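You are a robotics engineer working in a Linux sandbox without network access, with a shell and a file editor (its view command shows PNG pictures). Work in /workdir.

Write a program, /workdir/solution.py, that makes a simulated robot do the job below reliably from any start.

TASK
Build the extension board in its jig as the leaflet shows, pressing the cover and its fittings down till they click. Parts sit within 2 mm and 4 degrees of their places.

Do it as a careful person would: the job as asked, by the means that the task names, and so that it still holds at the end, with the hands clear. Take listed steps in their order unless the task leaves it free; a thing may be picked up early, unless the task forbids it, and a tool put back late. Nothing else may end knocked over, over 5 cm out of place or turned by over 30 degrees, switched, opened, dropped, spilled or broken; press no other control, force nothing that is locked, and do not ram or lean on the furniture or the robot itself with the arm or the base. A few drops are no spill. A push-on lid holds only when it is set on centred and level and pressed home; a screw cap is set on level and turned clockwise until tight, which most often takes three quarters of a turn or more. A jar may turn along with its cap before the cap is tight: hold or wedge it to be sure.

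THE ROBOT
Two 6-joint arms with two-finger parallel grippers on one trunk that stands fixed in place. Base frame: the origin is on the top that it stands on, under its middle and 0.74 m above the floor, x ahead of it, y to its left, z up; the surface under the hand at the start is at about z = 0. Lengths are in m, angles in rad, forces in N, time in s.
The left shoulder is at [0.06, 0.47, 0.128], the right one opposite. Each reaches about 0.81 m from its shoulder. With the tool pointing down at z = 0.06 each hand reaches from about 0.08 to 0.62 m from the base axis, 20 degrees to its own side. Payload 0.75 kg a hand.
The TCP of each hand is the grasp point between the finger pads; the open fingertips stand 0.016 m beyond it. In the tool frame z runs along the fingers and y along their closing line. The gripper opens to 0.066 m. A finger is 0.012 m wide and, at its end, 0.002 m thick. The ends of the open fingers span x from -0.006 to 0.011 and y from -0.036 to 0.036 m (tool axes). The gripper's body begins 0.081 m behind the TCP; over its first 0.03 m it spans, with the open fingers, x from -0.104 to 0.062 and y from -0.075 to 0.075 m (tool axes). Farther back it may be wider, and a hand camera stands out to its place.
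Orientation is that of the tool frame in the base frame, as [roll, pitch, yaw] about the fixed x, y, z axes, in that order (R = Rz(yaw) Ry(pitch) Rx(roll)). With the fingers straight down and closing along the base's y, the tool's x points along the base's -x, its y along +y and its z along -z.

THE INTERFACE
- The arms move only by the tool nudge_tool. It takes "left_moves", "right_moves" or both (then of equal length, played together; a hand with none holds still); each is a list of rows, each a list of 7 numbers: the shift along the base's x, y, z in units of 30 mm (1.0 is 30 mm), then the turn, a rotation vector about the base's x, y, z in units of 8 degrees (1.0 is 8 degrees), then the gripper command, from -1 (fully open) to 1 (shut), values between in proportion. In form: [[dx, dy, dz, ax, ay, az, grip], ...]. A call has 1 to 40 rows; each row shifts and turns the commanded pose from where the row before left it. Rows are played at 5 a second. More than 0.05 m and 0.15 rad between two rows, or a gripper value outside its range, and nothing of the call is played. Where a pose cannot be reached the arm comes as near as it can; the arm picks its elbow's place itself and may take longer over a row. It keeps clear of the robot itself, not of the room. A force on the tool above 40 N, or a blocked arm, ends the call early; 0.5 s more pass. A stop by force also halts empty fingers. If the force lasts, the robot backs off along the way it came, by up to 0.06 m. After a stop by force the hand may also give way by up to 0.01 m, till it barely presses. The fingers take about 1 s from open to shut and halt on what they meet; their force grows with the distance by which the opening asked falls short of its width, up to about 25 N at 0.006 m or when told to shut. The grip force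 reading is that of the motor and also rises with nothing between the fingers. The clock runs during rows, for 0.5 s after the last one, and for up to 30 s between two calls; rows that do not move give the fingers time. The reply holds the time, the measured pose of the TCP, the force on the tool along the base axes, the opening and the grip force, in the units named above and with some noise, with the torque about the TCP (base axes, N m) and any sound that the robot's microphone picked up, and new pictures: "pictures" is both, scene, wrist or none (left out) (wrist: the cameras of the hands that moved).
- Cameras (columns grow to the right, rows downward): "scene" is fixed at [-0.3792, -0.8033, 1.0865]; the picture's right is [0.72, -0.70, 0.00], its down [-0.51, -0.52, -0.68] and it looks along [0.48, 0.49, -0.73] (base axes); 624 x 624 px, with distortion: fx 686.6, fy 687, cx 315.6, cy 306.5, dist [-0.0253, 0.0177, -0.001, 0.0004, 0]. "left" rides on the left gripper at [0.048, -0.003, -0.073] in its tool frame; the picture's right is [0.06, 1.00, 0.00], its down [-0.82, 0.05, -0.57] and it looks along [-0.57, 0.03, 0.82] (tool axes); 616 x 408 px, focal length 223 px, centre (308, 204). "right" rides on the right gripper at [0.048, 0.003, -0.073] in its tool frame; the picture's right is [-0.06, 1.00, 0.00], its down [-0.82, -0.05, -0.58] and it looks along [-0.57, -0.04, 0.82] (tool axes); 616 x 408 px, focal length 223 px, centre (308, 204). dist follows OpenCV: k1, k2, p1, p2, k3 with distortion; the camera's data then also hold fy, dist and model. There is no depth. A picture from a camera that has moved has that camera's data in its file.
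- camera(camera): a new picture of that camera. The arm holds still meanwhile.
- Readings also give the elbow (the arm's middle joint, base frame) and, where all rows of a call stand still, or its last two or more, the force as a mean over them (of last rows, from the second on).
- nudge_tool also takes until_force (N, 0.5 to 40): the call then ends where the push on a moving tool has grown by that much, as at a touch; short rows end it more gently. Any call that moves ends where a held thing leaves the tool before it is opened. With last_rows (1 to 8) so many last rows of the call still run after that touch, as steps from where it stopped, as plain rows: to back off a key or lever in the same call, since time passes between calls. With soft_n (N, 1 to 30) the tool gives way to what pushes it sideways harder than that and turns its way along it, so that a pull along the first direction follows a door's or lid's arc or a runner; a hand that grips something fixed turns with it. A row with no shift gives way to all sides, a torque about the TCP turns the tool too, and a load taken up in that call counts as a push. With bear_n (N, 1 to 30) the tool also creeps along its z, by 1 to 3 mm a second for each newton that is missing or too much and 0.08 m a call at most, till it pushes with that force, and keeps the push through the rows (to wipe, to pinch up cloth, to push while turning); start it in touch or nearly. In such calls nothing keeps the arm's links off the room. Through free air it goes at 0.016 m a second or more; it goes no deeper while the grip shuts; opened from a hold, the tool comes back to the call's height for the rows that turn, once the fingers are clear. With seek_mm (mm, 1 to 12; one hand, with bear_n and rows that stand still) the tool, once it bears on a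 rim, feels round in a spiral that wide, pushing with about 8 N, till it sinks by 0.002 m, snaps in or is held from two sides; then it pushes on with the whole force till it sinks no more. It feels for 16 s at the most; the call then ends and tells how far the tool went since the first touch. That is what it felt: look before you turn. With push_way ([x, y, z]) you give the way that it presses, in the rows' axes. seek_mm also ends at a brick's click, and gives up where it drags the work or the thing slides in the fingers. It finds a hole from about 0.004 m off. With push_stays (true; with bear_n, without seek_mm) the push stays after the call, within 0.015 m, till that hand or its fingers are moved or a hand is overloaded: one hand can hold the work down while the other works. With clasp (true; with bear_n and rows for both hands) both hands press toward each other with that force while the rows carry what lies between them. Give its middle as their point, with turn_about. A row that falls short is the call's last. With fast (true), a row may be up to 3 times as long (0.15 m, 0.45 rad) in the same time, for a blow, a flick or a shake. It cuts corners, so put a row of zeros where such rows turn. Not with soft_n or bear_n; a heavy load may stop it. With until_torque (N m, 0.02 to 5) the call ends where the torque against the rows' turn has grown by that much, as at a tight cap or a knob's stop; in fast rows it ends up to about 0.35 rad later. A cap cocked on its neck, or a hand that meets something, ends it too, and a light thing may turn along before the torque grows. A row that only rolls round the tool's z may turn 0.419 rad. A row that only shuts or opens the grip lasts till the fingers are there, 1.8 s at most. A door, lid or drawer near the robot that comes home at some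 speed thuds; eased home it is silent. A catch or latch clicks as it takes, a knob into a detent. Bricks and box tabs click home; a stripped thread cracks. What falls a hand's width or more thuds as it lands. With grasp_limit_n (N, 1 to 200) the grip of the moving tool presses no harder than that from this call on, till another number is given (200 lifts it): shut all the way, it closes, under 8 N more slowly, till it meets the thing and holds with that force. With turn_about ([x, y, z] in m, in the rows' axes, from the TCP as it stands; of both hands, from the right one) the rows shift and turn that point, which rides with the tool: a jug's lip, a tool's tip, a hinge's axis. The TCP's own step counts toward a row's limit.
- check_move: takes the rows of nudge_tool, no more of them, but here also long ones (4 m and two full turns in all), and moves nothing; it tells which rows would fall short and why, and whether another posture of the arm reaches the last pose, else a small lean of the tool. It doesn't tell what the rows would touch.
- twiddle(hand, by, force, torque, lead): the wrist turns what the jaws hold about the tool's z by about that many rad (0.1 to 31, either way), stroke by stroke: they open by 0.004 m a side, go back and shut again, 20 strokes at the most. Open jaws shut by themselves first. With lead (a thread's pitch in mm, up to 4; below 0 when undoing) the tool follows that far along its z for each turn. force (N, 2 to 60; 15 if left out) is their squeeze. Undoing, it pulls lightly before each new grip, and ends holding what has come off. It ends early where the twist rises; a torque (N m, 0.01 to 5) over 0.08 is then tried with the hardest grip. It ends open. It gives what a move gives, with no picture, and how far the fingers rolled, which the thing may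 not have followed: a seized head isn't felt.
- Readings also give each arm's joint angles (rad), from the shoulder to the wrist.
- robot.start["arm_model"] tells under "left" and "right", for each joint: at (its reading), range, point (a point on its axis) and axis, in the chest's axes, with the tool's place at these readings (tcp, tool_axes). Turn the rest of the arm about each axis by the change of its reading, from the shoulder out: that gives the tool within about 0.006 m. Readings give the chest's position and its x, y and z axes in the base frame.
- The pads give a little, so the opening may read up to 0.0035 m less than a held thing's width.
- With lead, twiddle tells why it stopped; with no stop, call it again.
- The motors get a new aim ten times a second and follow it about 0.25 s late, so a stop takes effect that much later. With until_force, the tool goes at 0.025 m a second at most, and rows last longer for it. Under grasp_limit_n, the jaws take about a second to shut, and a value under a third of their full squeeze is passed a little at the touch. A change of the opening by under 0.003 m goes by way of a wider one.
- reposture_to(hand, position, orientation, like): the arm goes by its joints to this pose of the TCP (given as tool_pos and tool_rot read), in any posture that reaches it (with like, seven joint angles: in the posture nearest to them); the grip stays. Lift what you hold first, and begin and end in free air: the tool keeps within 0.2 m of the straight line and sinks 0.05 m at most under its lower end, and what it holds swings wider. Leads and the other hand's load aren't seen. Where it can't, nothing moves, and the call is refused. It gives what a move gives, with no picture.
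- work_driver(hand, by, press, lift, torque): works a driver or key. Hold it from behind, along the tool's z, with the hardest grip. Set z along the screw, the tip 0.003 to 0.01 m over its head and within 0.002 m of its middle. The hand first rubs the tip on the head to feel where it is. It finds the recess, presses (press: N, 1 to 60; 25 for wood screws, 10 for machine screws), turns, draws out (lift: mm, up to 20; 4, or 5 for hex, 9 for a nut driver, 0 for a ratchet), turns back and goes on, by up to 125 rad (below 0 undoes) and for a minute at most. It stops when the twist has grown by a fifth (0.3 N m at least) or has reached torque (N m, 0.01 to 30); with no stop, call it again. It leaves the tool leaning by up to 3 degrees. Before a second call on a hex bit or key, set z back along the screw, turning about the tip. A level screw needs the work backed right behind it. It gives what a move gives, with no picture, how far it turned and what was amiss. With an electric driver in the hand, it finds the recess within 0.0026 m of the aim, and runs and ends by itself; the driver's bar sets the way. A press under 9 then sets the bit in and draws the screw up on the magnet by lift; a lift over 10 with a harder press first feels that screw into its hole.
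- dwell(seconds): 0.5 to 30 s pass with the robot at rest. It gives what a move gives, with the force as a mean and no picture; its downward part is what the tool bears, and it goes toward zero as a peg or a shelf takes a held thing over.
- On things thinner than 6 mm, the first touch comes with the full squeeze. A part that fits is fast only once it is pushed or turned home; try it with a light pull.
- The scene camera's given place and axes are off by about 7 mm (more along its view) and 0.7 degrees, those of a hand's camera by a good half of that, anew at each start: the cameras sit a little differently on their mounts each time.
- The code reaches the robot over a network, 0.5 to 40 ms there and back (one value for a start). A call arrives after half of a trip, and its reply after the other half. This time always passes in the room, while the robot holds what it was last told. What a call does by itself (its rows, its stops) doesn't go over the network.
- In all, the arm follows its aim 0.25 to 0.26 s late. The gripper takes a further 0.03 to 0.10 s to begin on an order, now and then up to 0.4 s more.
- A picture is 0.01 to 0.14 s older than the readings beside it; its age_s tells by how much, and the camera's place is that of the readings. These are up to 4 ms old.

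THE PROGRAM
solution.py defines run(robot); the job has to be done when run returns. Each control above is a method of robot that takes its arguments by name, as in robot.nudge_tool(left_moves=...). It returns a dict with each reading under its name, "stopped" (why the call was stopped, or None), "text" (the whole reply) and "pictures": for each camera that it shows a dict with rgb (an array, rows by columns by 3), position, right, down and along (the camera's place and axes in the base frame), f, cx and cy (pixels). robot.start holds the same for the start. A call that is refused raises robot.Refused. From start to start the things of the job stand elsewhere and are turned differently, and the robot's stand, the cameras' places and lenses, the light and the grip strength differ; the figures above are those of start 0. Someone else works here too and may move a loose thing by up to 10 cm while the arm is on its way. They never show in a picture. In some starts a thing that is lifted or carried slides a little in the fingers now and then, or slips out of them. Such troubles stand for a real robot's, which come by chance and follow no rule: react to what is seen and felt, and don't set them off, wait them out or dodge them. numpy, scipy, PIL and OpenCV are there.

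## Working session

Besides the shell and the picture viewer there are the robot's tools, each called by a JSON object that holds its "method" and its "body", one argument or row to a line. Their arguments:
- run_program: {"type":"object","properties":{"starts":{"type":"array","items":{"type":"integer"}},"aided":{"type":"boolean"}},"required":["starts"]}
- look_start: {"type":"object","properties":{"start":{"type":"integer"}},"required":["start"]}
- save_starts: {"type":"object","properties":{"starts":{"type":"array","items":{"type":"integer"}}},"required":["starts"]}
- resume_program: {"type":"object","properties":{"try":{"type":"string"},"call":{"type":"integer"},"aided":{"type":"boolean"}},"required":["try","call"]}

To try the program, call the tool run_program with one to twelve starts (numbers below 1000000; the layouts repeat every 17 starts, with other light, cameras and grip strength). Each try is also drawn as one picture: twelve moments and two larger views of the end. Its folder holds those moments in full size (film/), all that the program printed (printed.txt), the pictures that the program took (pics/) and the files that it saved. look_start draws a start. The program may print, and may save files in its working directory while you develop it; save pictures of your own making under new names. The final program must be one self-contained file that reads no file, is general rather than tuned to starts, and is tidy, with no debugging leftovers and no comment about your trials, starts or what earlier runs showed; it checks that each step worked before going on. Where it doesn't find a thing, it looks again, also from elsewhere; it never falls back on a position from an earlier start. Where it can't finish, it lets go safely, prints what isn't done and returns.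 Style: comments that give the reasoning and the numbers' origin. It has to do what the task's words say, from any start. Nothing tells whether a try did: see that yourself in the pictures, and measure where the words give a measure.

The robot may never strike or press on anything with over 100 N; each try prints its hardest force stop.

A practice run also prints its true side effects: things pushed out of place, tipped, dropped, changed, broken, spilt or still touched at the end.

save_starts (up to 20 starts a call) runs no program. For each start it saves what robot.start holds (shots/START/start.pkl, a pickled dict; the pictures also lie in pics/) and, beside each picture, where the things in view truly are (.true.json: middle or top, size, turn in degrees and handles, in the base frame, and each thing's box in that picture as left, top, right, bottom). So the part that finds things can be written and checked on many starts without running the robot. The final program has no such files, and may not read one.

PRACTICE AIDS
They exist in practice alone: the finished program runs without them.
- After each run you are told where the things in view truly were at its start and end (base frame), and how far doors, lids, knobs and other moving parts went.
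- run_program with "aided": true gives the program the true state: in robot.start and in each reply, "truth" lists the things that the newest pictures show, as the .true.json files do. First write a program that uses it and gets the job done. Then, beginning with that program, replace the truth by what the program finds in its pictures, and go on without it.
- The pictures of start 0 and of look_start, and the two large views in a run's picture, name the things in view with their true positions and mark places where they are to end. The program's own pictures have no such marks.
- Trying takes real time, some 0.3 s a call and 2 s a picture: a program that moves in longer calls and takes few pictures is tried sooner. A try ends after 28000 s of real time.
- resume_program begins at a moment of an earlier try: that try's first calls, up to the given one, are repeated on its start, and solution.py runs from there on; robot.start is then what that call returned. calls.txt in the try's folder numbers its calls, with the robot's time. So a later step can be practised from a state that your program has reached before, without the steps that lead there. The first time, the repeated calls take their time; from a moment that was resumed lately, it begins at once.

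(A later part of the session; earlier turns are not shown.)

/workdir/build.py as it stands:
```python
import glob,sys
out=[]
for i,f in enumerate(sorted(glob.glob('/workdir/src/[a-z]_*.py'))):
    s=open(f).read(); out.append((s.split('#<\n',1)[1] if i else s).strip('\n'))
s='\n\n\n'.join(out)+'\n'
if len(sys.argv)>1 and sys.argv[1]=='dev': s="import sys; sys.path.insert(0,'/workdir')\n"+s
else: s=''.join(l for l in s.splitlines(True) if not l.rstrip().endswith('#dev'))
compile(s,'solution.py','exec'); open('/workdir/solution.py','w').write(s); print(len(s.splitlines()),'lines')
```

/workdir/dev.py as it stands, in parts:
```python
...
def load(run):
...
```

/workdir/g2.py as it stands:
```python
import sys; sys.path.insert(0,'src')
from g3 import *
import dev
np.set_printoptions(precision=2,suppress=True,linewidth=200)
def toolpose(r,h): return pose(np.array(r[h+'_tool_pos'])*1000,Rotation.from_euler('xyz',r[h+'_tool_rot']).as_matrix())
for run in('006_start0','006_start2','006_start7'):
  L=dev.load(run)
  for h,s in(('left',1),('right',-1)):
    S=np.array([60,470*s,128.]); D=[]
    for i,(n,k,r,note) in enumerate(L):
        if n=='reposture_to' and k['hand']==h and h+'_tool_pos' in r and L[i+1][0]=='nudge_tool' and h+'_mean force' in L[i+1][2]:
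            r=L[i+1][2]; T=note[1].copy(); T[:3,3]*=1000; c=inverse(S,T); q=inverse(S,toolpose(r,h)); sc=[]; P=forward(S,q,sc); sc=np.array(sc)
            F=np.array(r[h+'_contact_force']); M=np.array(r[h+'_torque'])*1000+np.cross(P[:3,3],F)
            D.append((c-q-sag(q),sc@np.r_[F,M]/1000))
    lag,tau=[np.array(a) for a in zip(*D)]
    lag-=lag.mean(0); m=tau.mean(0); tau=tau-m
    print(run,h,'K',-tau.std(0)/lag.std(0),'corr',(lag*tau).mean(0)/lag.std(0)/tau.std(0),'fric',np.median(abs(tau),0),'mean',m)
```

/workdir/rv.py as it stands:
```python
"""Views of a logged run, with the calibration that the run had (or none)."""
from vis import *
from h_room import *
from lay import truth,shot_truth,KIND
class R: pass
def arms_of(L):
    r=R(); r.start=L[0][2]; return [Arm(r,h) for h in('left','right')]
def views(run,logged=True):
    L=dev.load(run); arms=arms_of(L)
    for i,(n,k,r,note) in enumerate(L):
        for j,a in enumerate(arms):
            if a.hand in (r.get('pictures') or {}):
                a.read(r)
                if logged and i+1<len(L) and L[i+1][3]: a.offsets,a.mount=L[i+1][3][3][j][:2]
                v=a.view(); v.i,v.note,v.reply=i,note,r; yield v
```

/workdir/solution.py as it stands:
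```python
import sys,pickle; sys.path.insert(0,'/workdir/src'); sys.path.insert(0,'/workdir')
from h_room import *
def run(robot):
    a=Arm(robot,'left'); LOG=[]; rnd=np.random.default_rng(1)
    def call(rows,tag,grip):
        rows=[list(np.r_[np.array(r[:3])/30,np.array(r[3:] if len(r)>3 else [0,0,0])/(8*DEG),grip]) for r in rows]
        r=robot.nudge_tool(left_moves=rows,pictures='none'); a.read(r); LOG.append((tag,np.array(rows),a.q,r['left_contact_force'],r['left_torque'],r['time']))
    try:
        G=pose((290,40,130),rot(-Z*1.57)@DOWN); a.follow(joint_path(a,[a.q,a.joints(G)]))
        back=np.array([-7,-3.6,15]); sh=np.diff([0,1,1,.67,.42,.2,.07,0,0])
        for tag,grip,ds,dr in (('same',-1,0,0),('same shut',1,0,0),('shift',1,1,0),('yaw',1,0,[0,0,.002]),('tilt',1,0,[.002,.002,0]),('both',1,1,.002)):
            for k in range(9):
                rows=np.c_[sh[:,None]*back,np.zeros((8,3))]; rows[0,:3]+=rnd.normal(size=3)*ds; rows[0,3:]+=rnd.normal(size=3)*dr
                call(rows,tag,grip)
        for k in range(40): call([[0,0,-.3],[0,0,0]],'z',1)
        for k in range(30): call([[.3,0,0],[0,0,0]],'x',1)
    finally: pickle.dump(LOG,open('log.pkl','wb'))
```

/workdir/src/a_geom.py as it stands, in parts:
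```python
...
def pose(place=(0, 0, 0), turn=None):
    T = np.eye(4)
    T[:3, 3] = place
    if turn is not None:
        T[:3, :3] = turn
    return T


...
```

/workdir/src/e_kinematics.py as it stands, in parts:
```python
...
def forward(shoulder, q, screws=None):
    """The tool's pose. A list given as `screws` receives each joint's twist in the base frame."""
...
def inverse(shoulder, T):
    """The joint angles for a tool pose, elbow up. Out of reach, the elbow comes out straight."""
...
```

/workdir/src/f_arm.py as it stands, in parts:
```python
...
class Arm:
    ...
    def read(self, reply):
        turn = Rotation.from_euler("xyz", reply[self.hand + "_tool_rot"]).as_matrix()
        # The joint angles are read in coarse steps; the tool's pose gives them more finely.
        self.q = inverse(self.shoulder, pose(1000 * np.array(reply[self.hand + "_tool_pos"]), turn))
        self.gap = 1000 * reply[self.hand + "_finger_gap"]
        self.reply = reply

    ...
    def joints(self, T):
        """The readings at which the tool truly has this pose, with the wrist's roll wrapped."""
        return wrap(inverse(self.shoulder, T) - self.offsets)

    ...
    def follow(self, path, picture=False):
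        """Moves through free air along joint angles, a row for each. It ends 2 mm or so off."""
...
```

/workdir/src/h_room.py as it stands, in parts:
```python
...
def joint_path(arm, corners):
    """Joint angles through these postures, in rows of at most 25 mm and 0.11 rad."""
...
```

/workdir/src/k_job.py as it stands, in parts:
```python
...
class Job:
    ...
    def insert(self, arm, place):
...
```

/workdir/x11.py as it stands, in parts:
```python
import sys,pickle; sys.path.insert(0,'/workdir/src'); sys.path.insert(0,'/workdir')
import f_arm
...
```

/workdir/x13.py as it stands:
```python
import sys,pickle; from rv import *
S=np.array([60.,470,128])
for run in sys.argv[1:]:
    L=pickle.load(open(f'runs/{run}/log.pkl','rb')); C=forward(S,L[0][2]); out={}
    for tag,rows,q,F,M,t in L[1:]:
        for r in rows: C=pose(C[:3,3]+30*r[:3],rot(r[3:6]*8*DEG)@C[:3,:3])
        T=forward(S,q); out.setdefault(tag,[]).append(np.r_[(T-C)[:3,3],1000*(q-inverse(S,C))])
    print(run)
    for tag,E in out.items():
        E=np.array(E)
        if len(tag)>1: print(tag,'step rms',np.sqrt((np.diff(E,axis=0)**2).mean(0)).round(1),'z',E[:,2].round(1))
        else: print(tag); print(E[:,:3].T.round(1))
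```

```bash
cd /workdir && python x13.py 018_start20 018_start5
```

```text
018_start20
same step rms [0.7 0.8 1.4 1.8 0.7 5.2 0.7 4.  1.8] z [-3.4 -3.3 -4.2 -6.5 -3.9 -3.4 -2.6 -3. ]
same shut step rms [0.6 0.7 1.1 0.8 1.3 5.2 0.5 2.6 0.8] z [-3.3 -3.1 -5.4 -5.4 -6.3 -6.3 -5.1 -6.  -5.1]
shift step rms [0.7 0.8 2.5 1.  4.2 5.6 0.8 2.7 1. ] z [-2.6 -5.9 -1.5 -2.6 -5.  -1.9 -2.8 -1.2 -2.6]
yaw step rms [0.3 0.6 0.9 0.8 1.2 3.4 0.7 2.7 2.4] z [-3.7 -5.6 -4.7 -3.9 -4.9 -4.7 -4.2 -3.9 -4.2]
tilt step rms [1.1 0.7 2.  2.5 1.1 6.6 2.7 4.7 2.8] z [-5.1 -5.8 -5.7 -3.9 -4.  -6.5 -4.9 -8.5 -6. ]
both step rms [0.7 0.5 1.6 1.7 3.2 3.  1.5 2.  1.8] z [-6.7 -5.9 -6.5 -5.6 -3.9 -5.6 -3.8 -4.  -7.1]
z
[[-0.6 -0.5 -0.3 -0.3 -0.4 -0.4 -0.3 -0.3 -0.3 -0.2 -0.1 -0.1 -0.1 -0.1  0.   0.2  0.2  0.2  0.   0.   0.1  0.1  0.  -0.3 -0.3 -0.3 -0.3 -0.3 -0.3 -0.2  0.   0.2  0.2  0.2  0.2  0.5  0.5  0.4  0.4
   0.6]
 [ 5.5  5.6  5.6  5.7  6.3  6.4  6.3  6.4  6.4  6.5  6.4  6.5  6.6  6.6  6.5  6.2  6.3  6.3  6.9  7.   6.9  7.   7.2  8.1  8.2  8.3  8.3  8.5  8.5  8.5  8.1  8.   8.   8.1  8.1  7.7  7.7  7.8  7.8
   7.3]
 [-7.  -6.9 -7.4 -7.3 -8.3 -8.2 -8.  -7.8 -7.6 -7.8 -7.6 -7.4 -7.2 -7.1 -6.9 -6.8 -6.7 -6.5 -7.9 -7.7 -7.6 -7.4 -7.2 -9.3 -9.  -8.8 -8.6 -8.3 -7.9 -7.6 -7.4 -7.2 -7.  -6.8 -6.6 -6.4 -6.3 -6.1 -5.9
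  -5.7]]
x
[[ 0.4  0.1 -0.1 -0.5 -0.8 -1.  -1.2 -1.  -1.2 -1.5 -1.7 -1.  -1.2 -1.5 -1.7 -1.5 -1.7 -1.9 -2.1 -2.4 -1.2 -1.4 -1.6 -1.9 -1.3 -1.5 -0.6 -0.8 -1.  -1.2]
 [ 7.1  7.2  7.1  7.2  7.2  7.6  7.6  8.1  8.1  8.   8.   8.2  8.2  8.3  8.2  8.5  8.5  8.4  8.4  8.5  8.3  8.2  8.1  8.2  8.7  8.6  9.1  9.   9.   8.9]
 [-5.9 -6.1 -6.3 -6.8 -6.8 -6.8 -6.9 -6.8 -6.8 -6.8 -6.8 -8.3 -8.2 -8.2 -8.1 -8.2 -8.2 -8.1 -8.1 -8.  -7.6 -7.6 -7.6 -7.5 -7.4 -7.4 -7.4 -7.4 -7.4 -7.6]]
018_start5
same step rms [0.4 0.3 1.  0.7 1.4 2.7 0.6 2.  0.7] z [1.1 0.4 0.4 2.3 1.3 0.2 0.  1.1]
same shut step rms [0.3 0.2 0.5 0.5 0.7 1.5 1.5 1.4 0.7] z [0.3 0.7 0.7 1.4 0.7 0.7 0.2 0.7 1.1]
shift step rms [0.3 0.4 2.  0.6 4.2 2.8 0.8 1.5 1.3] z [2.8 3.1 6.7 5.  3.6 5.3 5.9 7.8 4.9]
yaw step rms [0.4 0.3 1.  0.5 0.7 3.3 0.6 2.3 2.8] z [4.6 5.7 3.9 3.7 4.1 3.7 2.5 3.4 2.3]
tilt step rms [0.4 0.4 1.  1.2 1.1 4.1 2.7 3.4 1.1] z [ 2.3  2.   2.2  0.9  0.9  0.8  0.4 -1.8 -0.9]
both step rms [0.3 0.2 1.5 0.7 3.7 2.2 1.4 2.8 1.8] z [ 1.5  2.3  3.1  2.9  2.8  2.2  3.6  3.3 -0.5]
z
[[-1.  -1.  -0.9 -0.9 -0.8 -0.4 -0.4 -0.4 -0.4 -0.3 -0.4 -0.4 -0.2 -0.2 -0.2  0.   0.   0.   0.1  0.   0.   0.1  0.   0.2  0.2  0.1  0.3  0.1  0.1  0.2  0.2  0.4  0.6  0.5  0.4  0.4  0.7  0.8  0.7
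   0.7]
 [ 6.   6.1  6.1  6.2  6.2  5.4  5.5  5.6  5.7  5.8  6.1  6.1  5.9  6.   6.1  5.9  6.   6.1  6.2  6.6  6.6  6.6  6.7  6.3  6.4  6.5  6.3  6.5  6.6  6.5  6.6  6.4  6.   6.4  6.5  6.6  6.1  6.3  6.4
   6.5]
 [-0.3 -0.1  0.1  0.3  0.5  0.7  0.9  1.   1.2  1.4  0.6  0.8  1.   1.2  1.4  1.6  1.8  1.9  2.1  1.1  1.3  1.5  1.6  1.5  1.6  1.8  1.9  2.   2.1  2.3  2.4  2.7  2.7  2.   2.1  2.3  2.4  2.4  2.5
   2.7]]
x
[[ 0.4  0.1 -0.2 -0.5 -0.7 -1.  -1.2 -1.6 -1.2 -1.5 -1.7 -1.3 -1.5 -1.7 -2.  -2.2 -2.  -2.  -2.2 -1.5 -1.7 -1.9 -1.5 -1.6 -1.8 -2.  -2.2 -1.8 -2.  -2.1]
 [ 6.6  6.8  6.8  6.9  7.   7.   7.   7.2  7.5  7.5  7.5  8.3  8.2  8.2  8.3  8.2  8.2  8.3  8.2  8.5  8.5  8.5  8.8  8.7  8.6  8.5  8.5  8.7  8.6  8.5]
 [ 2.5  2.5  2.4  2.3  2.2  2.1  2.   1.8  1.6  1.5  1.4  0.9  0.8  0.8  0.8  0.8  0.9  0.2  0.2  0.2  0.2  0.2  0.4  0.5  0.5  0.5  0.6  0.7  0.8  0.8]]
```

```bash
cd /workdir && python - <<'EOF'
import sys,pickle; from rv import *
S=np.array([60.,470,128]); f=lambda a:' '.join('%6.1f'%x for x in a*1000)
L=pickle.load(open(f'runs/018_start20/log.pkl','rb')); C=forward(S,L[0][2]); n=0
for tag,rows,q,F,M,t in L[1:]:
    for r in rows: C=pose(C[:3,3]+30*r[:3],rot(r[3:6]*8*DEG)@C[:3,:3])
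    sc=[]; T=forward(S,q,sc); F=np.array(F); tau=np.array(sc)@np.r_[F,1000*np.array(M)+np.cross(T[:3,3],F)]
    if tag in('z','same'): print(tag,'q',f(q-L[0][2]),'| lag',f((inverse(S,C)-q)[[0,1,2,4]]),'| tau',f(-tau[[0,1,2,4]]/1e6))
EOF
```

```text
same q   -0.8    6.6    0.7    0.4   -1.8   -0.9 | lag    0.8   -6.6   -0.7    1.8 | tau    0.4    0.8    1.5    0.8
same q   -0.2    6.7    0.1    0.5    0.8   -0.3 | lag    0.2   -6.7   -0.1   -0.8 | tau    0.4    0.3    0.9    0.5
same q    0.5    4.9    6.2    0.4   -5.6    0.4 | lag   -0.5   -4.9   -6.2    5.6 | tau    0.4    1.0    1.6    0.8
same q    1.8    4.9   13.9   -0.3   -8.5    1.7 | lag   -1.8   -4.9  -13.9    8.5 | tau    0.5    0.3    0.9    0.6
same q   -1.3    5.1    4.7    0.5   -2.2   -1.4 | lag    1.3   -5.1   -4.7    2.2 | tau    0.2    0.9    1.8    0.9
same q   -0.1    4.7    3.7   -0.5   -2.5   -0.0 | lag    0.1   -4.7   -3.7    2.5 | tau    0.3    0.9    1.8    1.0
same q    1.4    4.5    1.4   -0.8   -3.2    1.5 | lag   -1.4   -4.5   -1.4    3.2 | tau    0.1    1.4    1.8    0.7
same q   -1.1    4.8    2.2    0.5    0.6   -1.2 | lag    1.1   -4.8   -2.2   -0.6 | tau    0.3    0.1   -0.1   -0.2
z q   -2.2    7.8   68.9    8.1  -66.1   -2.1 | lag   -5.0   10.1  -40.6   25.7 | tau    0.1    1.2    1.6    0.6
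z q   -1.9    7.8   69.6    8.1  -66.8   -1.9 | lag   -5.2   10.3  -40.6   25.5 | tau    0.4    1.0    1.4    0.6
z q   -1.3    8.1   71.7    7.6  -70.2   -1.2 | lag   -5.8   10.2  -42.1   28.1 | tau    0.0    1.1    1.7    0.7
z q   -1.2    7.9   72.7    7.6  -71.0   -1.2 | lag   -5.9   10.6  -42.3   28.0 | tau    0.4    0.4    0.4    0.1
z q   -0.3    8.2   76.7    6.3  -73.4   -0.0 | lag   -6.8   10.5  -45.7   29.5 | tau    0.3    0.4    1.4    0.9
z q   -1.2    9.6   75.1    8.7  -71.0   -1.3 | lag   -6.0    9.3  -43.4   26.3 | tau    0.1    1.0    1.7    0.8
z q   -0.3    9.3   76.0    6.8  -72.9   -0.1 | lag   -6.8    9.9  -43.6   27.3 | tau   -0.4    0.6    1.4    0.8
z q   -0.2    9.0   76.7    6.8  -73.4   -0.0 | lag   -6.9   10.3  -43.7   26.9 | tau    0.4    0.3    1.3    0.8
z q   -0.2    9.1   76.9    6.8  -73.7   -0.1 | lag   -6.9   10.5  -43.3   26.3 | tau   -0.1    0.4    1.1    0.6
z q   -0.3    7.4   81.4    7.7  -79.2   -0.3 | lag   -6.8   12.3  -47.1   30.9 | tau    0.2    1.4    1.9    0.8
z q   -0.2    8.0   80.8    7.7  -79.2   -0.2 | lag   -6.9   12.0  -45.8   30.0 | tau    0.4    1.1    1.5    0.5
z q   -0.1    7.8   81.5    7.7  -79.7   -0.1 | lag   -7.0   12.4  -45.9   29.6 | tau    0.1    0.9    1.2    0.5
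z q   -0.4    8.8   80.2    8.6  -77.6   -0.6 | lag   -6.7   11.6  -43.9   26.7 | tau   -0.2    0.4    0.5    0.1
z q   -0.4    8.9   80.6    8.6  -78.2   -0.6 | lag   -6.7   11.7  -43.6   26.4 | tau   -0.1    0.5    0.9    0.4
z q    0.1    8.2   82.1    7.7  -80.7    0.0 | lag   -7.2   12.6  -44.4   28.0 | tau   -0.4    0.9    1.4    0.6
z q    0.3    9.1   81.4    7.2  -81.7    0.4 | lag   -7.5   12.0  -43.1   28.2 | tau    0.2    1.1    1.4    0.6
z q    0.4    8.9   82.4    7.2  -82.5    0.5 | lag   -7.6   12.4  -43.4   28.1 | tau   -0.0    1.0    1.0    0.3
z q   -0.3    8.3   83.7    9.0  -84.2   -0.6 | lag   -6.8   13.2  -44.0   28.9 | tau    0.5    0.8    1.0    0.4
z q    0.1   10.1   86.6    8.7  -85.3   -0.3 | lag   -7.2   11.6  -46.3   29.1 | tau   -0.3    0.9    1.4    0.6
z q    0.1    9.8   87.4    8.7  -85.8   -0.2 | lag   -7.3   12.1  -46.4   28.8 | tau   -0.1    0.6    0.9    0.4
z q    0.6    9.2   89.0    7.7  -88.6    0.5 | lag   -7.8   12.9  -47.4   30.7 | tau    0.2    0.6    1.3    0.7
z q    0.7    9.0   89.7    7.7  -89.1    0.6 | lag   -7.9   13.4  -47.5   30.3 | tau    0.0    0.9    1.3    0.5
z q    0.3    9.5   89.2    8.7  -87.4   -0.0 | lag   -7.5   13.0  -46.3   27.7 | tau    0.0    1.0    1.5    0.6
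z q    1.0   10.2   96.3    7.8  -92.5   -0.3 | lag   -8.1   12.6  -52.8   31.9 | tau    0.0    0.4    1.1    0.6
z q    1.1    9.9   96.9    7.8  -92.7   -0.2 | lag   -8.2   13.1  -52.7   31.3 | tau   -0.0    0.7    1.1    0.5
z q    1.2    9.7   97.6    7.8  -93.2   -0.1 | lag   -8.3   13.6  -52.7   30.9 | tau    0.1    0.4    1.2    0.7
z q    1.2    9.8   97.8    7.8  -93.4   -0.1 | lag   -8.3   13.7  -52.3   30.3 | tau    0.3    0.2    0.1   -0.0
z q    1.2    9.8   97.8    8.3  -92.6   -0.2 | lag   -8.3   13.9  -51.7   28.6 | tau   -0.3   -0.7   -1.6   -0.9
z q    1.2    9.7   97.6    8.3  -92.3   -0.2 | lag   -8.3   14.3  -50.8   27.4 | tau    0.3   -0.3   -1.5   -1.0
z q    1.4    9.9   97.3    8.3  -92.2   -0.0 | lag   -8.5   14.3  -49.9   26.4 | tau    0.0   -0.2   -0.9   -0.7
z q    1.5   10.9   95.9    7.8  -92.7    0.3 | lag   -8.7   13.5  -47.9   26.1 | tau   -0.0    0.4   -0.2   -0.5
z q    1.5    9.7   98.2    8.7  -96.5    1.0 | lag   -8.6   14.9  -49.6   29.1 | tau    0.2    0.6    1.0    0.4
z q    1.5    9.8   98.4    8.7  -96.8    1.0 | lag   -8.6   15.1  -49.1   28.5 | tau    0.7    0.9    0.8    0.1
z q    1.2   10.8   97.1    9.7  -94.7    0.5 | lag   -8.3   14.3  -47.2   25.5 | tau   -0.1    0.7    0.7    0.1
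z q    1.6    9.7   99.3    8.7  -97.6    1.1 | lag   -8.7   15.7  -48.8   27.5 | tau   -0.1    0.4    0.2   -0.1
z q    2.1   10.2   98.7    7.8  -99.3    1.8 | lag   -9.3   15.3  -47.5   28.4 | tau   -0.2    1.1    1.0    0.1
z q    2.1   10.4   99.1    7.8  -99.9    1.8 | lag   -9.3   15.4  -47.2   28.1 | tau   -0.1    0.8    0.6    0.0
z q    2.0   10.0  100.1    7.8 -100.5    1.7 | lag   -9.2   16.0  -47.6   27.8 | tau   -0.1    0.7    0.5   -0.0
z q    2.0   10.1  100.3    7.8 -100.8    1.7 | lag   -9.2   16.2  -47.2   27.2 | tau    0.0    0.5   -0.2   -0.5
z q    1.4   10.8   99.5    9.1 -102.5    0.8 | lag   -8.5   15.7  -45.7   28.1 | tau    0.2    0.9    0.5   -0.1
```

```bash
cd /workdir && grep -ln "seek_mm\|bear_n\|reposture" *.py old/*/*.py runs/*/solution.py | head -20; grep -n "seek_mm\|bear_n" j1.py j2.py j3.py | cut -c1-220 | head
```

```text
g2.py
runs/005_start5/solution.py
runs/006_start0/solution.py
runs/006_start2/solution.py
runs/006_start7/solution.py
```

```bash
cd /workdir && cat > solution.py <<'EOF'
import sys,pickle; sys.path.insert(0,'/workdir/src'); sys.path.insert(0,'/workdir')
from h_room import *
def run(robot):
    a=Arm(robot,'left'); LOG=[]; rnd=np.random.default_rng(1)
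    def call(rows,tag,grip=1,**k):
        rows=[list(np.r_[np.array(r[:3])/30,np.array(r[3:] if len(r)>3 else [0,0,0])/(8*DEG),grip]) for r in rows]
        r=robot.nudge_tool(left_moves=rows,pictures='none',**k); a.read(r); LOG.append((tag,np.array(rows),a.q,r['left_contact_force'],r['left_torque'],r['time']))
    try:
        G=pose((290,40,130),rot(-Z*1.57)@DOWN); a.follow(joint_path(a,[a.q,a.joints(G)]))
        back=np.array([-7,-3.6,15]); sh=np.diff([0,1,1,.67,.42,.2,.07,0,0]); app=sh[:,None]*back; O=[0,0,0]
        call(app,'first')
        for k in range(24): call([O,O],'still')
        call(app,'first')
        for k in range(24): call([[0,0,.001*(-1)**k],O],'tiny')
        call(app,'first')
        for k in range(24): call([[0,0,.1*(-1)**k],O],'0.1')
        for k in range(14): call(np.vstack([app,[O]*6]),'rest')
        slow=np.diff(np.r_[0,1,1,np.linspace(1,0,25),0])[:,None]*back
        for k in range(14): call(slow,'slow')
        for k in range(14): call(np.diff([0,1,1,1,0,0,0,0])[:,None]*back,'jump')
        T=a.tool
        for k in range(10):
            call([back,back,O],'up'); r=robot.reposture_to(hand='left',position=list(T[:3,3]/1000),orientation=list(Rotation.from_matrix(T[:3,:3]).as_euler('xyz'))); a.read(r)
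            LOG.append(('repo',np.zeros((1,7)),a.q,r['left_contact_force'],r['left_torque'],r['time']))
    finally: pickle.dump(LOG,open('log.pkl','wb'))
EOF
cat > x13.py <<'EOF'
import sys,pickle; from rv import *
S=np.array([60.,470,128])
for run in sys.argv[1:]:
    L=pickle.load(open(f'runs/{run}/log.pkl','rb')); C=forward(S,L[0][2]); out={}
    for tag,rows,q,F,M,t in L[1:]:
        T=forward(S,q); out.setdefault(tag,[]).append(np.r_[(T-C)[:3,3],F])
    for tag,E in out.items():
        if tag in('first','up'): continue
        E=np.array(E); print(tag,'sd',E.std(0).round(2))
        for k in(2,4): print('   ',' '.join('%.1f'%x for x in E[:,k]))
EOF
```

```text
(no output)
```

{"method": "run_program", "body": {
  "starts": [20],
  "aided": true
}}

```text
start 20: the program ran to its end; ended at 254 s after 138 calls; force stops 0; side effects: none; picture: runs/019_start20/film.png
truly, at the start (base frame, m): white lower shell middle [0.333, 0.354, 0.011], turned -88.0 degrees; red contact strip middle [0.33, -0.275, 0.017], turned -90.0 degrees; green contact strip middle [0.363, -0.275, 0.017], turned -90.0 degrees; black contact strip middle [0.129, -0.244, 0.012], turned 106.0 degrees; terminal block middle [0.127, 0.169, 0.01], turned 163.0 degrees; blue cover middle [0.411, -0.019, 0.014], turned 96.0 degrees; socket insert middle [0.588, -0.245, 0.01], turned -81.0 degrees; socket insert middle [0.323, -0.439, 0.01], turned 41.0 degrees; socket insert middle [0.361, -0.522, 0.01], turned 166.0 degrees; socket insert middle [0.583, -0.335, 0.01], turned 47.0 degrees; switch module middle [0.401, 0.23, 0.011], turned 166.0 degrees; fuse holder middle [0.173, 0.264, 0.011], turned -30.0 degrees; pilot lens middle [0.408, 0.328, 0.01], turned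 3.0 degrees; leaflet middle [0.621, 0.138, 0.133], turned -90.0 degrees; strip stand middle [0.33, -0.275, 0.006], turned -90.0 degrees; small parts stand middle [0.405, 0.395, 0.007], turned -90.0 degrees
truly, at the end (base frame, m): white lower shell middle [0.333, 0.354, 0.011], turned -88.0 degrees; red contact strip middle [0.33, -0.275, 0.017], turned -90.0 degrees; green contact strip middle [0.363, -0.275, 0.017], turned -90.0 degrees; black contact strip middle [0.129, -0.244, 0.012], turned 106.0 degrees; terminal block middle [0.127, 0.169, 0.01], turned 163.0 degrees; blue cover middle [0.411, -0.019, 0.014], turned 96.0 degrees; socket insert middle [0.588, -0.245, 0.01], turned -81.0 degrees; socket insert middle [0.323, -0.439, 0.01], turned 41.0 degrees; socket insert middle [0.361, -0.522, 0.01], turned 166.0 degrees; socket insert middle [0.583, -0.335, 0.01], turned 47.0 degrees; switch module middle [0.401, 0.23, 0.011], turned 166.0 degrees; pilot lens middle [0.408, 0.328, 0.01], turned 3.0 degrees; strip stand middle [0.33, -0.275, 0.006], turned -90.0 degrees; leaflet middle [0.621, 0.138, 0.133], turned -90.0 degrees; small parts stand middle [0.405, 0.395, 0.007], turned -90.0 degrees
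```

```bash
cd /workdir && python x13.py 019_start20
```

```text
still sd [0.19 0.43 0.95 0.59 0.89 0.59]
    -0.2 -0.4 -0.4 -0.6 -0.8 -0.9 -1.3 -1.4 -1.6 -1.7 -1.8 -2.1 -2.2 -2.4 -2.5 -2.6 -2.6 -2.7 -2.8 -2.9 -3.0 -3.1 -3.0 -3.1
    -2.7 -1.9 -0.3 -0.5 0.1 0.6 0.4 0.8 0.3 0.4 0.4 -0.7 -1.9 -1.4 -0.7 -1.0 -0.6 -0.6 0.1 -0.4 -0.1 0.8 -1.3 -0.4
tiny sd [0.12 0.46 0.47 0.69 0.98 0.86]
    -2.8 -3.0 -3.1 -3.2 -3.6 -3.7 -3.8 -3.9 -4.0 -4.1 -3.9 -4.0 -4.0 -4.1 -4.2 -4.2 -4.3 -4.3 -4.4 -4.4 -4.3 -4.3 -4.4 -4.4
    -3.7 -3.1 -2.9 -3.2 -2.6 -2.4 -1.5 -2.9 -1.0 -1.3 -1.7 -1.0 -1.8 -1.5 -1.3 -2.1 -1.6 -1.6 -1.2 -0.1 -1.2 -1.3 -0.2 0.2
0.1 sd [0.13 0.51 0.56 1.14 2.03 0.8 ]
    -4.4 -4.5 -4.6 -4.7 -4.8 -4.8 -4.8 -4.9 -5.3 -5.7 -5.8 -5.8 -5.8 -5.8 -5.9 -5.9 -5.9 -5.8 -5.8 -5.9 -5.9 -5.9 -6.0 -6.1
    -0.7 0.4 -0.6 -0.1 -1.2 -1.3 -1.2 -1.2 -4.6 -5.8 -3.0 -2.3 -2.9 -2.6 -2.2 -2.2 2.6 1.8 0.8 1.0 0.4 0.2 -3.4 -4.3
rest sd [0.64 0.42 1.03 0.96 1.2  0.48]
    -3.9 -4.4 -5.7 -6.7 -5.9 -4.8 -4.7 -5.0 -7.5 -5.7 -4.3 -6.3 -6.9 -5.8
    -4.1 -4.9 -4.7 -5.7 -4.1 -1.5 -4.3 -5.5 -6.1 -4.1 -2.7 -5.7 -4.3 -3.5
slow sd [1.06 1.53 2.15 0.9  1.86 0.69]
    -3.9 -3.5 -3.1 -1.2 0.1 -0.2 0.9 0.7 -1.2 0.2 0.5 3.3 3.0 1.9
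    -1.4 -3.2 -2.8 -1.0 -1.6 -0.6 0.8 0.9 -4.2 -4.0 -4.3 1.2 -3.5 -2.6
jump sd [0.9  0.63 1.75 0.84 1.69 0.67]
    -0.1 0.3 0.0 -1.5 1.5 2.8 1.7 0.4 -3.0 -1.3 -2.8 2.6 -1.5 0.1
    -6.3 -4.5 -4.5 -6.9 -5.2 -3.1 -4.4 -6.3 -7.9 -7.7 -8.9 -4.9 -8.4 -7.2
repo sd [0.33 0.32 2.42 0.82 1.83 0.5 ]
    -5.2 -6.1 -6.1 -7.0 -11.8 -11.1 -10.8 -10.4 -11.3 -9.9
    -1.2 -2.4 -1.8 -3.8 -6.3 -5.2 -6.0 -5.2 -6.1 -5.7
```

```bash
cd /workdir && grep -n "seek_mm\|bear_n\|reposture" g2.py runs/005_start5/solution.py runs/006_start0/solution.py | cut -c1-200; python - <<'EOF'
import pickle,glob
for f in sorted(glob.glob('/workdir/runs/0*/calls.txt')):
    import collections; c=collections.Counter(l.split()[3] for l in open(f) if len(l.split())>3); print(f.split('/')[3],dict(c))
EOF
```

```text
g2.py:11:        if n=='reposture_to' and k['hand']==h and h+'_tool_pos' in r and L[i+1][0]=='nudge_tool' and h+'_mean force' in L[i+1][2]:
runs/005_start5/solution.py:17:            r=robot.reposture_to(hand=h,position=list(T[:3,3]),orientation=list(Rot.from_matrix(T[:3,:3]).as_euler('xyz')),like=like)
runs/006_start0/solution.py:20:        try: r=robot.reposture_to(hand=h,position=list(T[:3,3]),orientation=list(Rot.from_matrix(T[:3,:3]).as_euler('xyz')),like=[sg*a,0.3,0,1.3,0,1.4,q6])
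003_start5 {'nudge_tool': 64, 'camera': 1}
004_start2 {'nudge_tool': 110}
004_start5 {'nudge_tool': 110}
005_start5 {'reposture_to': 58, 'nudge_tool': 56}
006_start0 {'reposture_to': 77, 'nudge_tool': 132}
006_start2 {'reposture_to': 77, 'nudge_tool': 132}
006_start7 {'reposture_to': 76, 'nudge_tool': 131}
007_start0 {'nudge_tool': 273, 'dwell': 4, 'camera': 1}
008_start0 {'nudge_tool': 123, 'dwell': 10}
009_start0 {'nudge_tool': 351}
010_start0 {'nudge_tool': 485}
011_start1 {'nudge_tool': 432}
011_start2 {'nudge_tool': 106}
011_start3 {'nudge_tool': 147}
011_start4 {'nudge_tool': 430}
011_start5 {'nudge_tool': 555}
011_start7 {'nudge_tool': 197}
011_start8 {'nudge_tool': 325}
011_start9 {'nudge_tool': 472}
012_start17 {'nudge_tool': 56}
012_start18 {'nudge_tool': 306}
013_start5 {'nudge_tool': 243}
014_start5 {'nudge_tool': 537}
015_start5 {'nudge_tool': 121}
016_start5 {'nudge_tool': 432}
017_start17 {'nudge_tool': 171}
017_start18 {'nudge_tool': 162, 'dwell': 1}
017_start19 {'nudge_tool': 175, 'dwell': 1}
017_start20 {'nudge_tool': 103}
018_start20 {'nudge_tool': 125}
018_start5 {'nudge_tool': 125}
019_start20 {'nudge_tool': 128, 'reposture_to': 10}
```

```bash
cd /workdir && python - <<'EOF'
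from rv import *
L=dev.load('017_start20')
F=np.array([L[i][2]['right_contact_force'] for i in range(27,82)]); P=np.array([L[i][2]['right_tool_pos'] for i in range(27,82)])*1000
for k in range(3): print(' '.join('%.1f'%x for x in F[:,k]))
print(F.std(0)); print((P[::6]-P[0]).T)
L=dev.load('017_start19')
F=np.array([L[i][2]['left_contact_force'] for i in range(62,134)]); P=np.array([L[i][2]['left_tool_pos'] for i in range(62,134)])*1000
print(F.std(0),F.mean(0)); print((P[::6]-P[0]).T)
print(L[100][2]['text'])
EOF
```

```text
6.2 5.9 4.8 3.9 4.5 3.5 3.3 2.5 2.6 2.4 2.7 1.7 3.1 1.7 0.9 2.4 1.1 1.9 1.6 1.0 0.2 2.2 0.8 1.1 1.7 0.6 1.2 1.6 0.8 0.2 1.0 0.4 0.8 1.2 0.8 0.6 0.5 0.2 1.2 0.8 0.1 0.9 0.9 0.2 1.5 -0.3 1.0 -0.7 0.2 0.8 0.2 0.5 0.6 0.4 -0.2
0.5 0.5 0.7 1.0 1.2 -0.4 2.6 0.6 1.1 -0.1 1.8 1.5 0.1 -0.3 0.7 -0.3 0.1 0.5 1.0 0.1 0.8 0.3 -0.6 0.6 0.9 1.0 0.6 -0.1 0.8 0.3 0.2 0.7 0.6 0.2 0.3 1.1 -0.5 0.0 0.5 0.6 0.6 -0.3 -0.2 0.4 1.1 0.2 0.2 -0.3 -0.3 0.7 -0.3 -0.2 -0.4 0.0 -0.4
2.0 3.3 2.0 1.2 2.1 1.1 2.2 1.1 0.8 0.8 0.7 0.4 0.6 -0.6 1.2 0.0 -0.7 -0.1 -0.1 0.6 0.0 0.7 -0.5 -0.5 -0.7 0.7 -1.4 -0.6 -0.3 0.3 -0.4 0.7 0.2 -0.4 -0.2 -0.8 -0.1 0.3 -0.1 -0.1 -0.3 -0.1 -0.5 -0.4 -0.6 0.0 0.0 0.5 -0.3 -0.5 0.0 0.6 -0.2 0.3 0.1
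[1.47 0.62 0.87]
[[ 0.  -1.4 -1.9 -2.  -2.1 -2.2 -2.2 -2.2 -2.3 -2.3]
 [ 0.  -0.5 -0.9 -1.  -1.1 -1.2 -1.3 -1.3 -1.3 -1.3]
 [ 0.  -1.  -1.2 -1.1 -1.  -0.9 -0.8 -0.8 -0.7 -0.7]]
[1.26 0.52 0.5 ] [ 0.98 -0.04  0.05]
[[ 0.  -1.7 -2.2 -2.3 -2.4 -2.5 -2.5 -2.6 -2.6 -2.6 -2.6 -2.6]
 [ 0.   0.4  0.5  0.7  0.8  0.9  0.9  0.9  0.9  0.9  0.9  0.9]
 [ 0.  -0.5 -0.6 -0.4 -0.3 -0.3 -0.2 -0.1 -0.1 -0.1  0.   0. ]]
time: 284.7
left_tool_pos: [0.2862, 0.4914, 0.202]
left_tool_rot: [3.072, -0.005, -3.138]
left_contact_force: [0.8, 0.2, 0.8]
left_torque: [-0.01, 0.03, -0.03]
left_finger_gap: 0.064
left_grasp_force: 0.0
left_joint angles: [-0.033, -0.433, 0.0, 2.084, -0.07, 1.494, -0.024]
left_elbow: [-0.0122, 0.4679, 0.4252]
right_tool_pos: [0.2806, 0.0342, 0.0624]
right_tool_rot: [-3.025, -0.044, 1.565]
right_contact_force: [1.6, 2.1, 3.8]
right_torque: [-0.05, 0.03, 0.07]
right_finger_gap: 0.0068
right_grasp_force: 33.2
right_joint angles: [1.114, 0.785, 0.0, 0.909, 0.126, 1.457, 2.672]
right_elbow: [0.172, -0.2419, 0.2982]
right joints allow a turn about the tool's z of: [0.349, -5.585]
chest position: [0.0, 0.0001, 0.1279]
chest axes: [[1.0, 0.0, 0.0], [0.0, 1.0, 0.0], [0.0, 0.0, 1.0]]
```

```bash
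cd /workdir && cat d2.py d3.py; python - <<'EOF'
import sys; sys.path.insert(0,'/workdir'); import dev
L=dev.load('017_start20'); print(L[28][2]['truth'][:2] if isinstance(L[28][2]['truth'],list) else L[28][2]['truth'])
EOF
```

```text
from rv import *
from j_lookout import *
import time,pickle
def go(st,show=None):
    L=dev.load(f'011_start{st}'); arms=arms_of(L); room=Room(); lo=Lookout(arms,room); tr=shot_truth(st); ims=[]; rows=[]
    seq=[i for i,(n,k,r,note) in enumerate(L) if r.get('pictures') and (i==0 or note[1]=='survey')]
    for i in seq[:5]:
        for a in arms:
            if a.hand in L[i][2]['pictures']: a.read(L[i][2]); lo.see_fingers(a)
    t0=time.time()
    for i in seq[:1]+seq[5:]:
        for a in arms:
            if a.hand not in L[i][2]['pictures']: continue
            a.read(L[i][2]); v=a.view(); LOG.clear(); s=lo.observe(v)
            if show is not None: ims.append(overlay(v,s.scene,1)); cv2.putText(ims[-1],str(i),(3,18),0,.6,(0,255,255),2)
            for w,name,sc,sh,T,f in LOG:
                c=[U for k,U in tr if k.name==name]
                U=min(c,key=lambda U:np.linalg.norm((T-U)[:2,3])) if c and T is not None else None
                rows.append((st,i,w,name,sc,sh,f,np.linalg.norm((T-U)[:2,3]) if U is not None else -1))
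    out=[]
    for t in room.things:
        c=[U for k,U in tr if k is t.kind]; U=min(c,key=lambda U:np.linalg.norm((t.T-U)[:2,3])) if c else flat(0,0)
        d=np.linalg.norm((t.T-U)[:3,3]); dy=wrap((yaw_of(t.T)-yaw_of(U))*t.kind.turns)/t.kind.turns/DEG
        if d>20 or abs(dy)>6 and t.kind.turns<3: out.append('%s d%.0f y%.0f @%.0f,%.0f'%(t.kind.name,d,dy,*t.T[:2,3]))
    print(st,'%.0fs'%(time.time()-t0),'missing',[k.name for k in SOUGHT if len(room.loose(k))<(4 if k is SOCKET else 1)],'odd',out)
    if show is not None: tile([ims[k] for k in show],3,'v/a.png')
    return rows
if __name__=='__main__':
    rows=sum((go(int(s)) for s in sys.argv[1].split(',')),[]); pickle.dump(rows,open('v/rows%s.pkl'%sys.argv[2],'wb'))
import pickle,numpy as np
rows=pickle.load(open('v/rows0.pkl','rb'))+pickle.load(open('v/rows1.pkl','rb'))
names=dict.fromkeys(r[3] for r in rows)
for n in names:
    R=[r for r in rows if r[3]==n and r[6]]; tol=60 if n=='leaflet' else 35
    t=np.array([(r[4],r[6][0]) for r in R if 0<=r[7]<tol]); f=[r for r in R if r[7]>=tol and r[2]=='new']
    print(n,len(t),'score',np.percentile(t[:,0],[0,10,50]).round(2),'q',np.percentile(t[:,1],[0,10,50]).round(2),'false',len(f),' '.join('%d:%d:%.2f/%.2f'%(r[0],r[1],r[4],r[6][0]) for r in sorted(f,key=lambda r:-r[4]*r[6][0])[:5]))
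print('lost true',[(r[0],r[1],r[3],round(float(r[4]),2)) for r in rows if r[2]=='lost' and 0<=r[7]<35])
print('rejected true',[(r[0],r[1],r[3],round(float(r[4]),2),round(float(r[6][0]),2)) for r in rows if r[2]=='reject' and 0<=r[7]<35])
[{'name': 'white lower shell', 'centre': [0.333, 0.354, 0.011], 'size': [0.265, 0.058, 0.022], 'yaw': -88.0, 'tilt': 0, 'foot_top_z': [0.0, 0.022]}, {'name': 'red contact strip', 'centre': [0.33, -0.275, 0.017], 'size': [0.176, 0.008, 0.023], 'yaw': -90.0, 'tilt': 0, 'foot_top_z': [0.005, 0.028]}]
```

```bash
cd /workdir && ls && wc -l src/* && cat build.py
```

```text
__pycache__
b1.py
b2.py
b3.py
b4.py
build.py
bundle.py
c1.py
crop.py
d1.py
d2.py
d3.py
d4.py
d5.py
data.py
dev.py
f1.py
f2.py
g1.py
g2.py
g3.py
g4.py
j1.py
j2.py
j3.py
k1.py
k2.py
k3.py
k4.py
kin0.py
l1.py
lay.py
m1.py
m2.py
m3.py
mont.py
old
p1.py
pics
pm.py
q1.py
q2.py
q3.py
runs
rv.py
s1.py
shots
solution.py
src
start0
t1.py
t2.py
t3.py
v
vis.py
w1.py
x1.py
x10.py
x11.py
x12.py
x13.py
x2.py
x3.py
x4.py
x5.py
x5r.py
x6.py
x6r.py
x7.py
x8.py
x9.py
      0 src/__pycache__
     74 src/a_geom.py
     84 src/b_mesh.py
    188 src/c_models.py
    247 src/d_vision.py
     38 src/e_kinematics.py
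    193 src/f_arm.py
     70 src/g_calibration.py
    214 src/h_room.py
    198 src/i_search.py
    214 src/j_lookout.py
    298 src/k_job.py
   1818 totalwc: src/__pycache__: Is a directory
```

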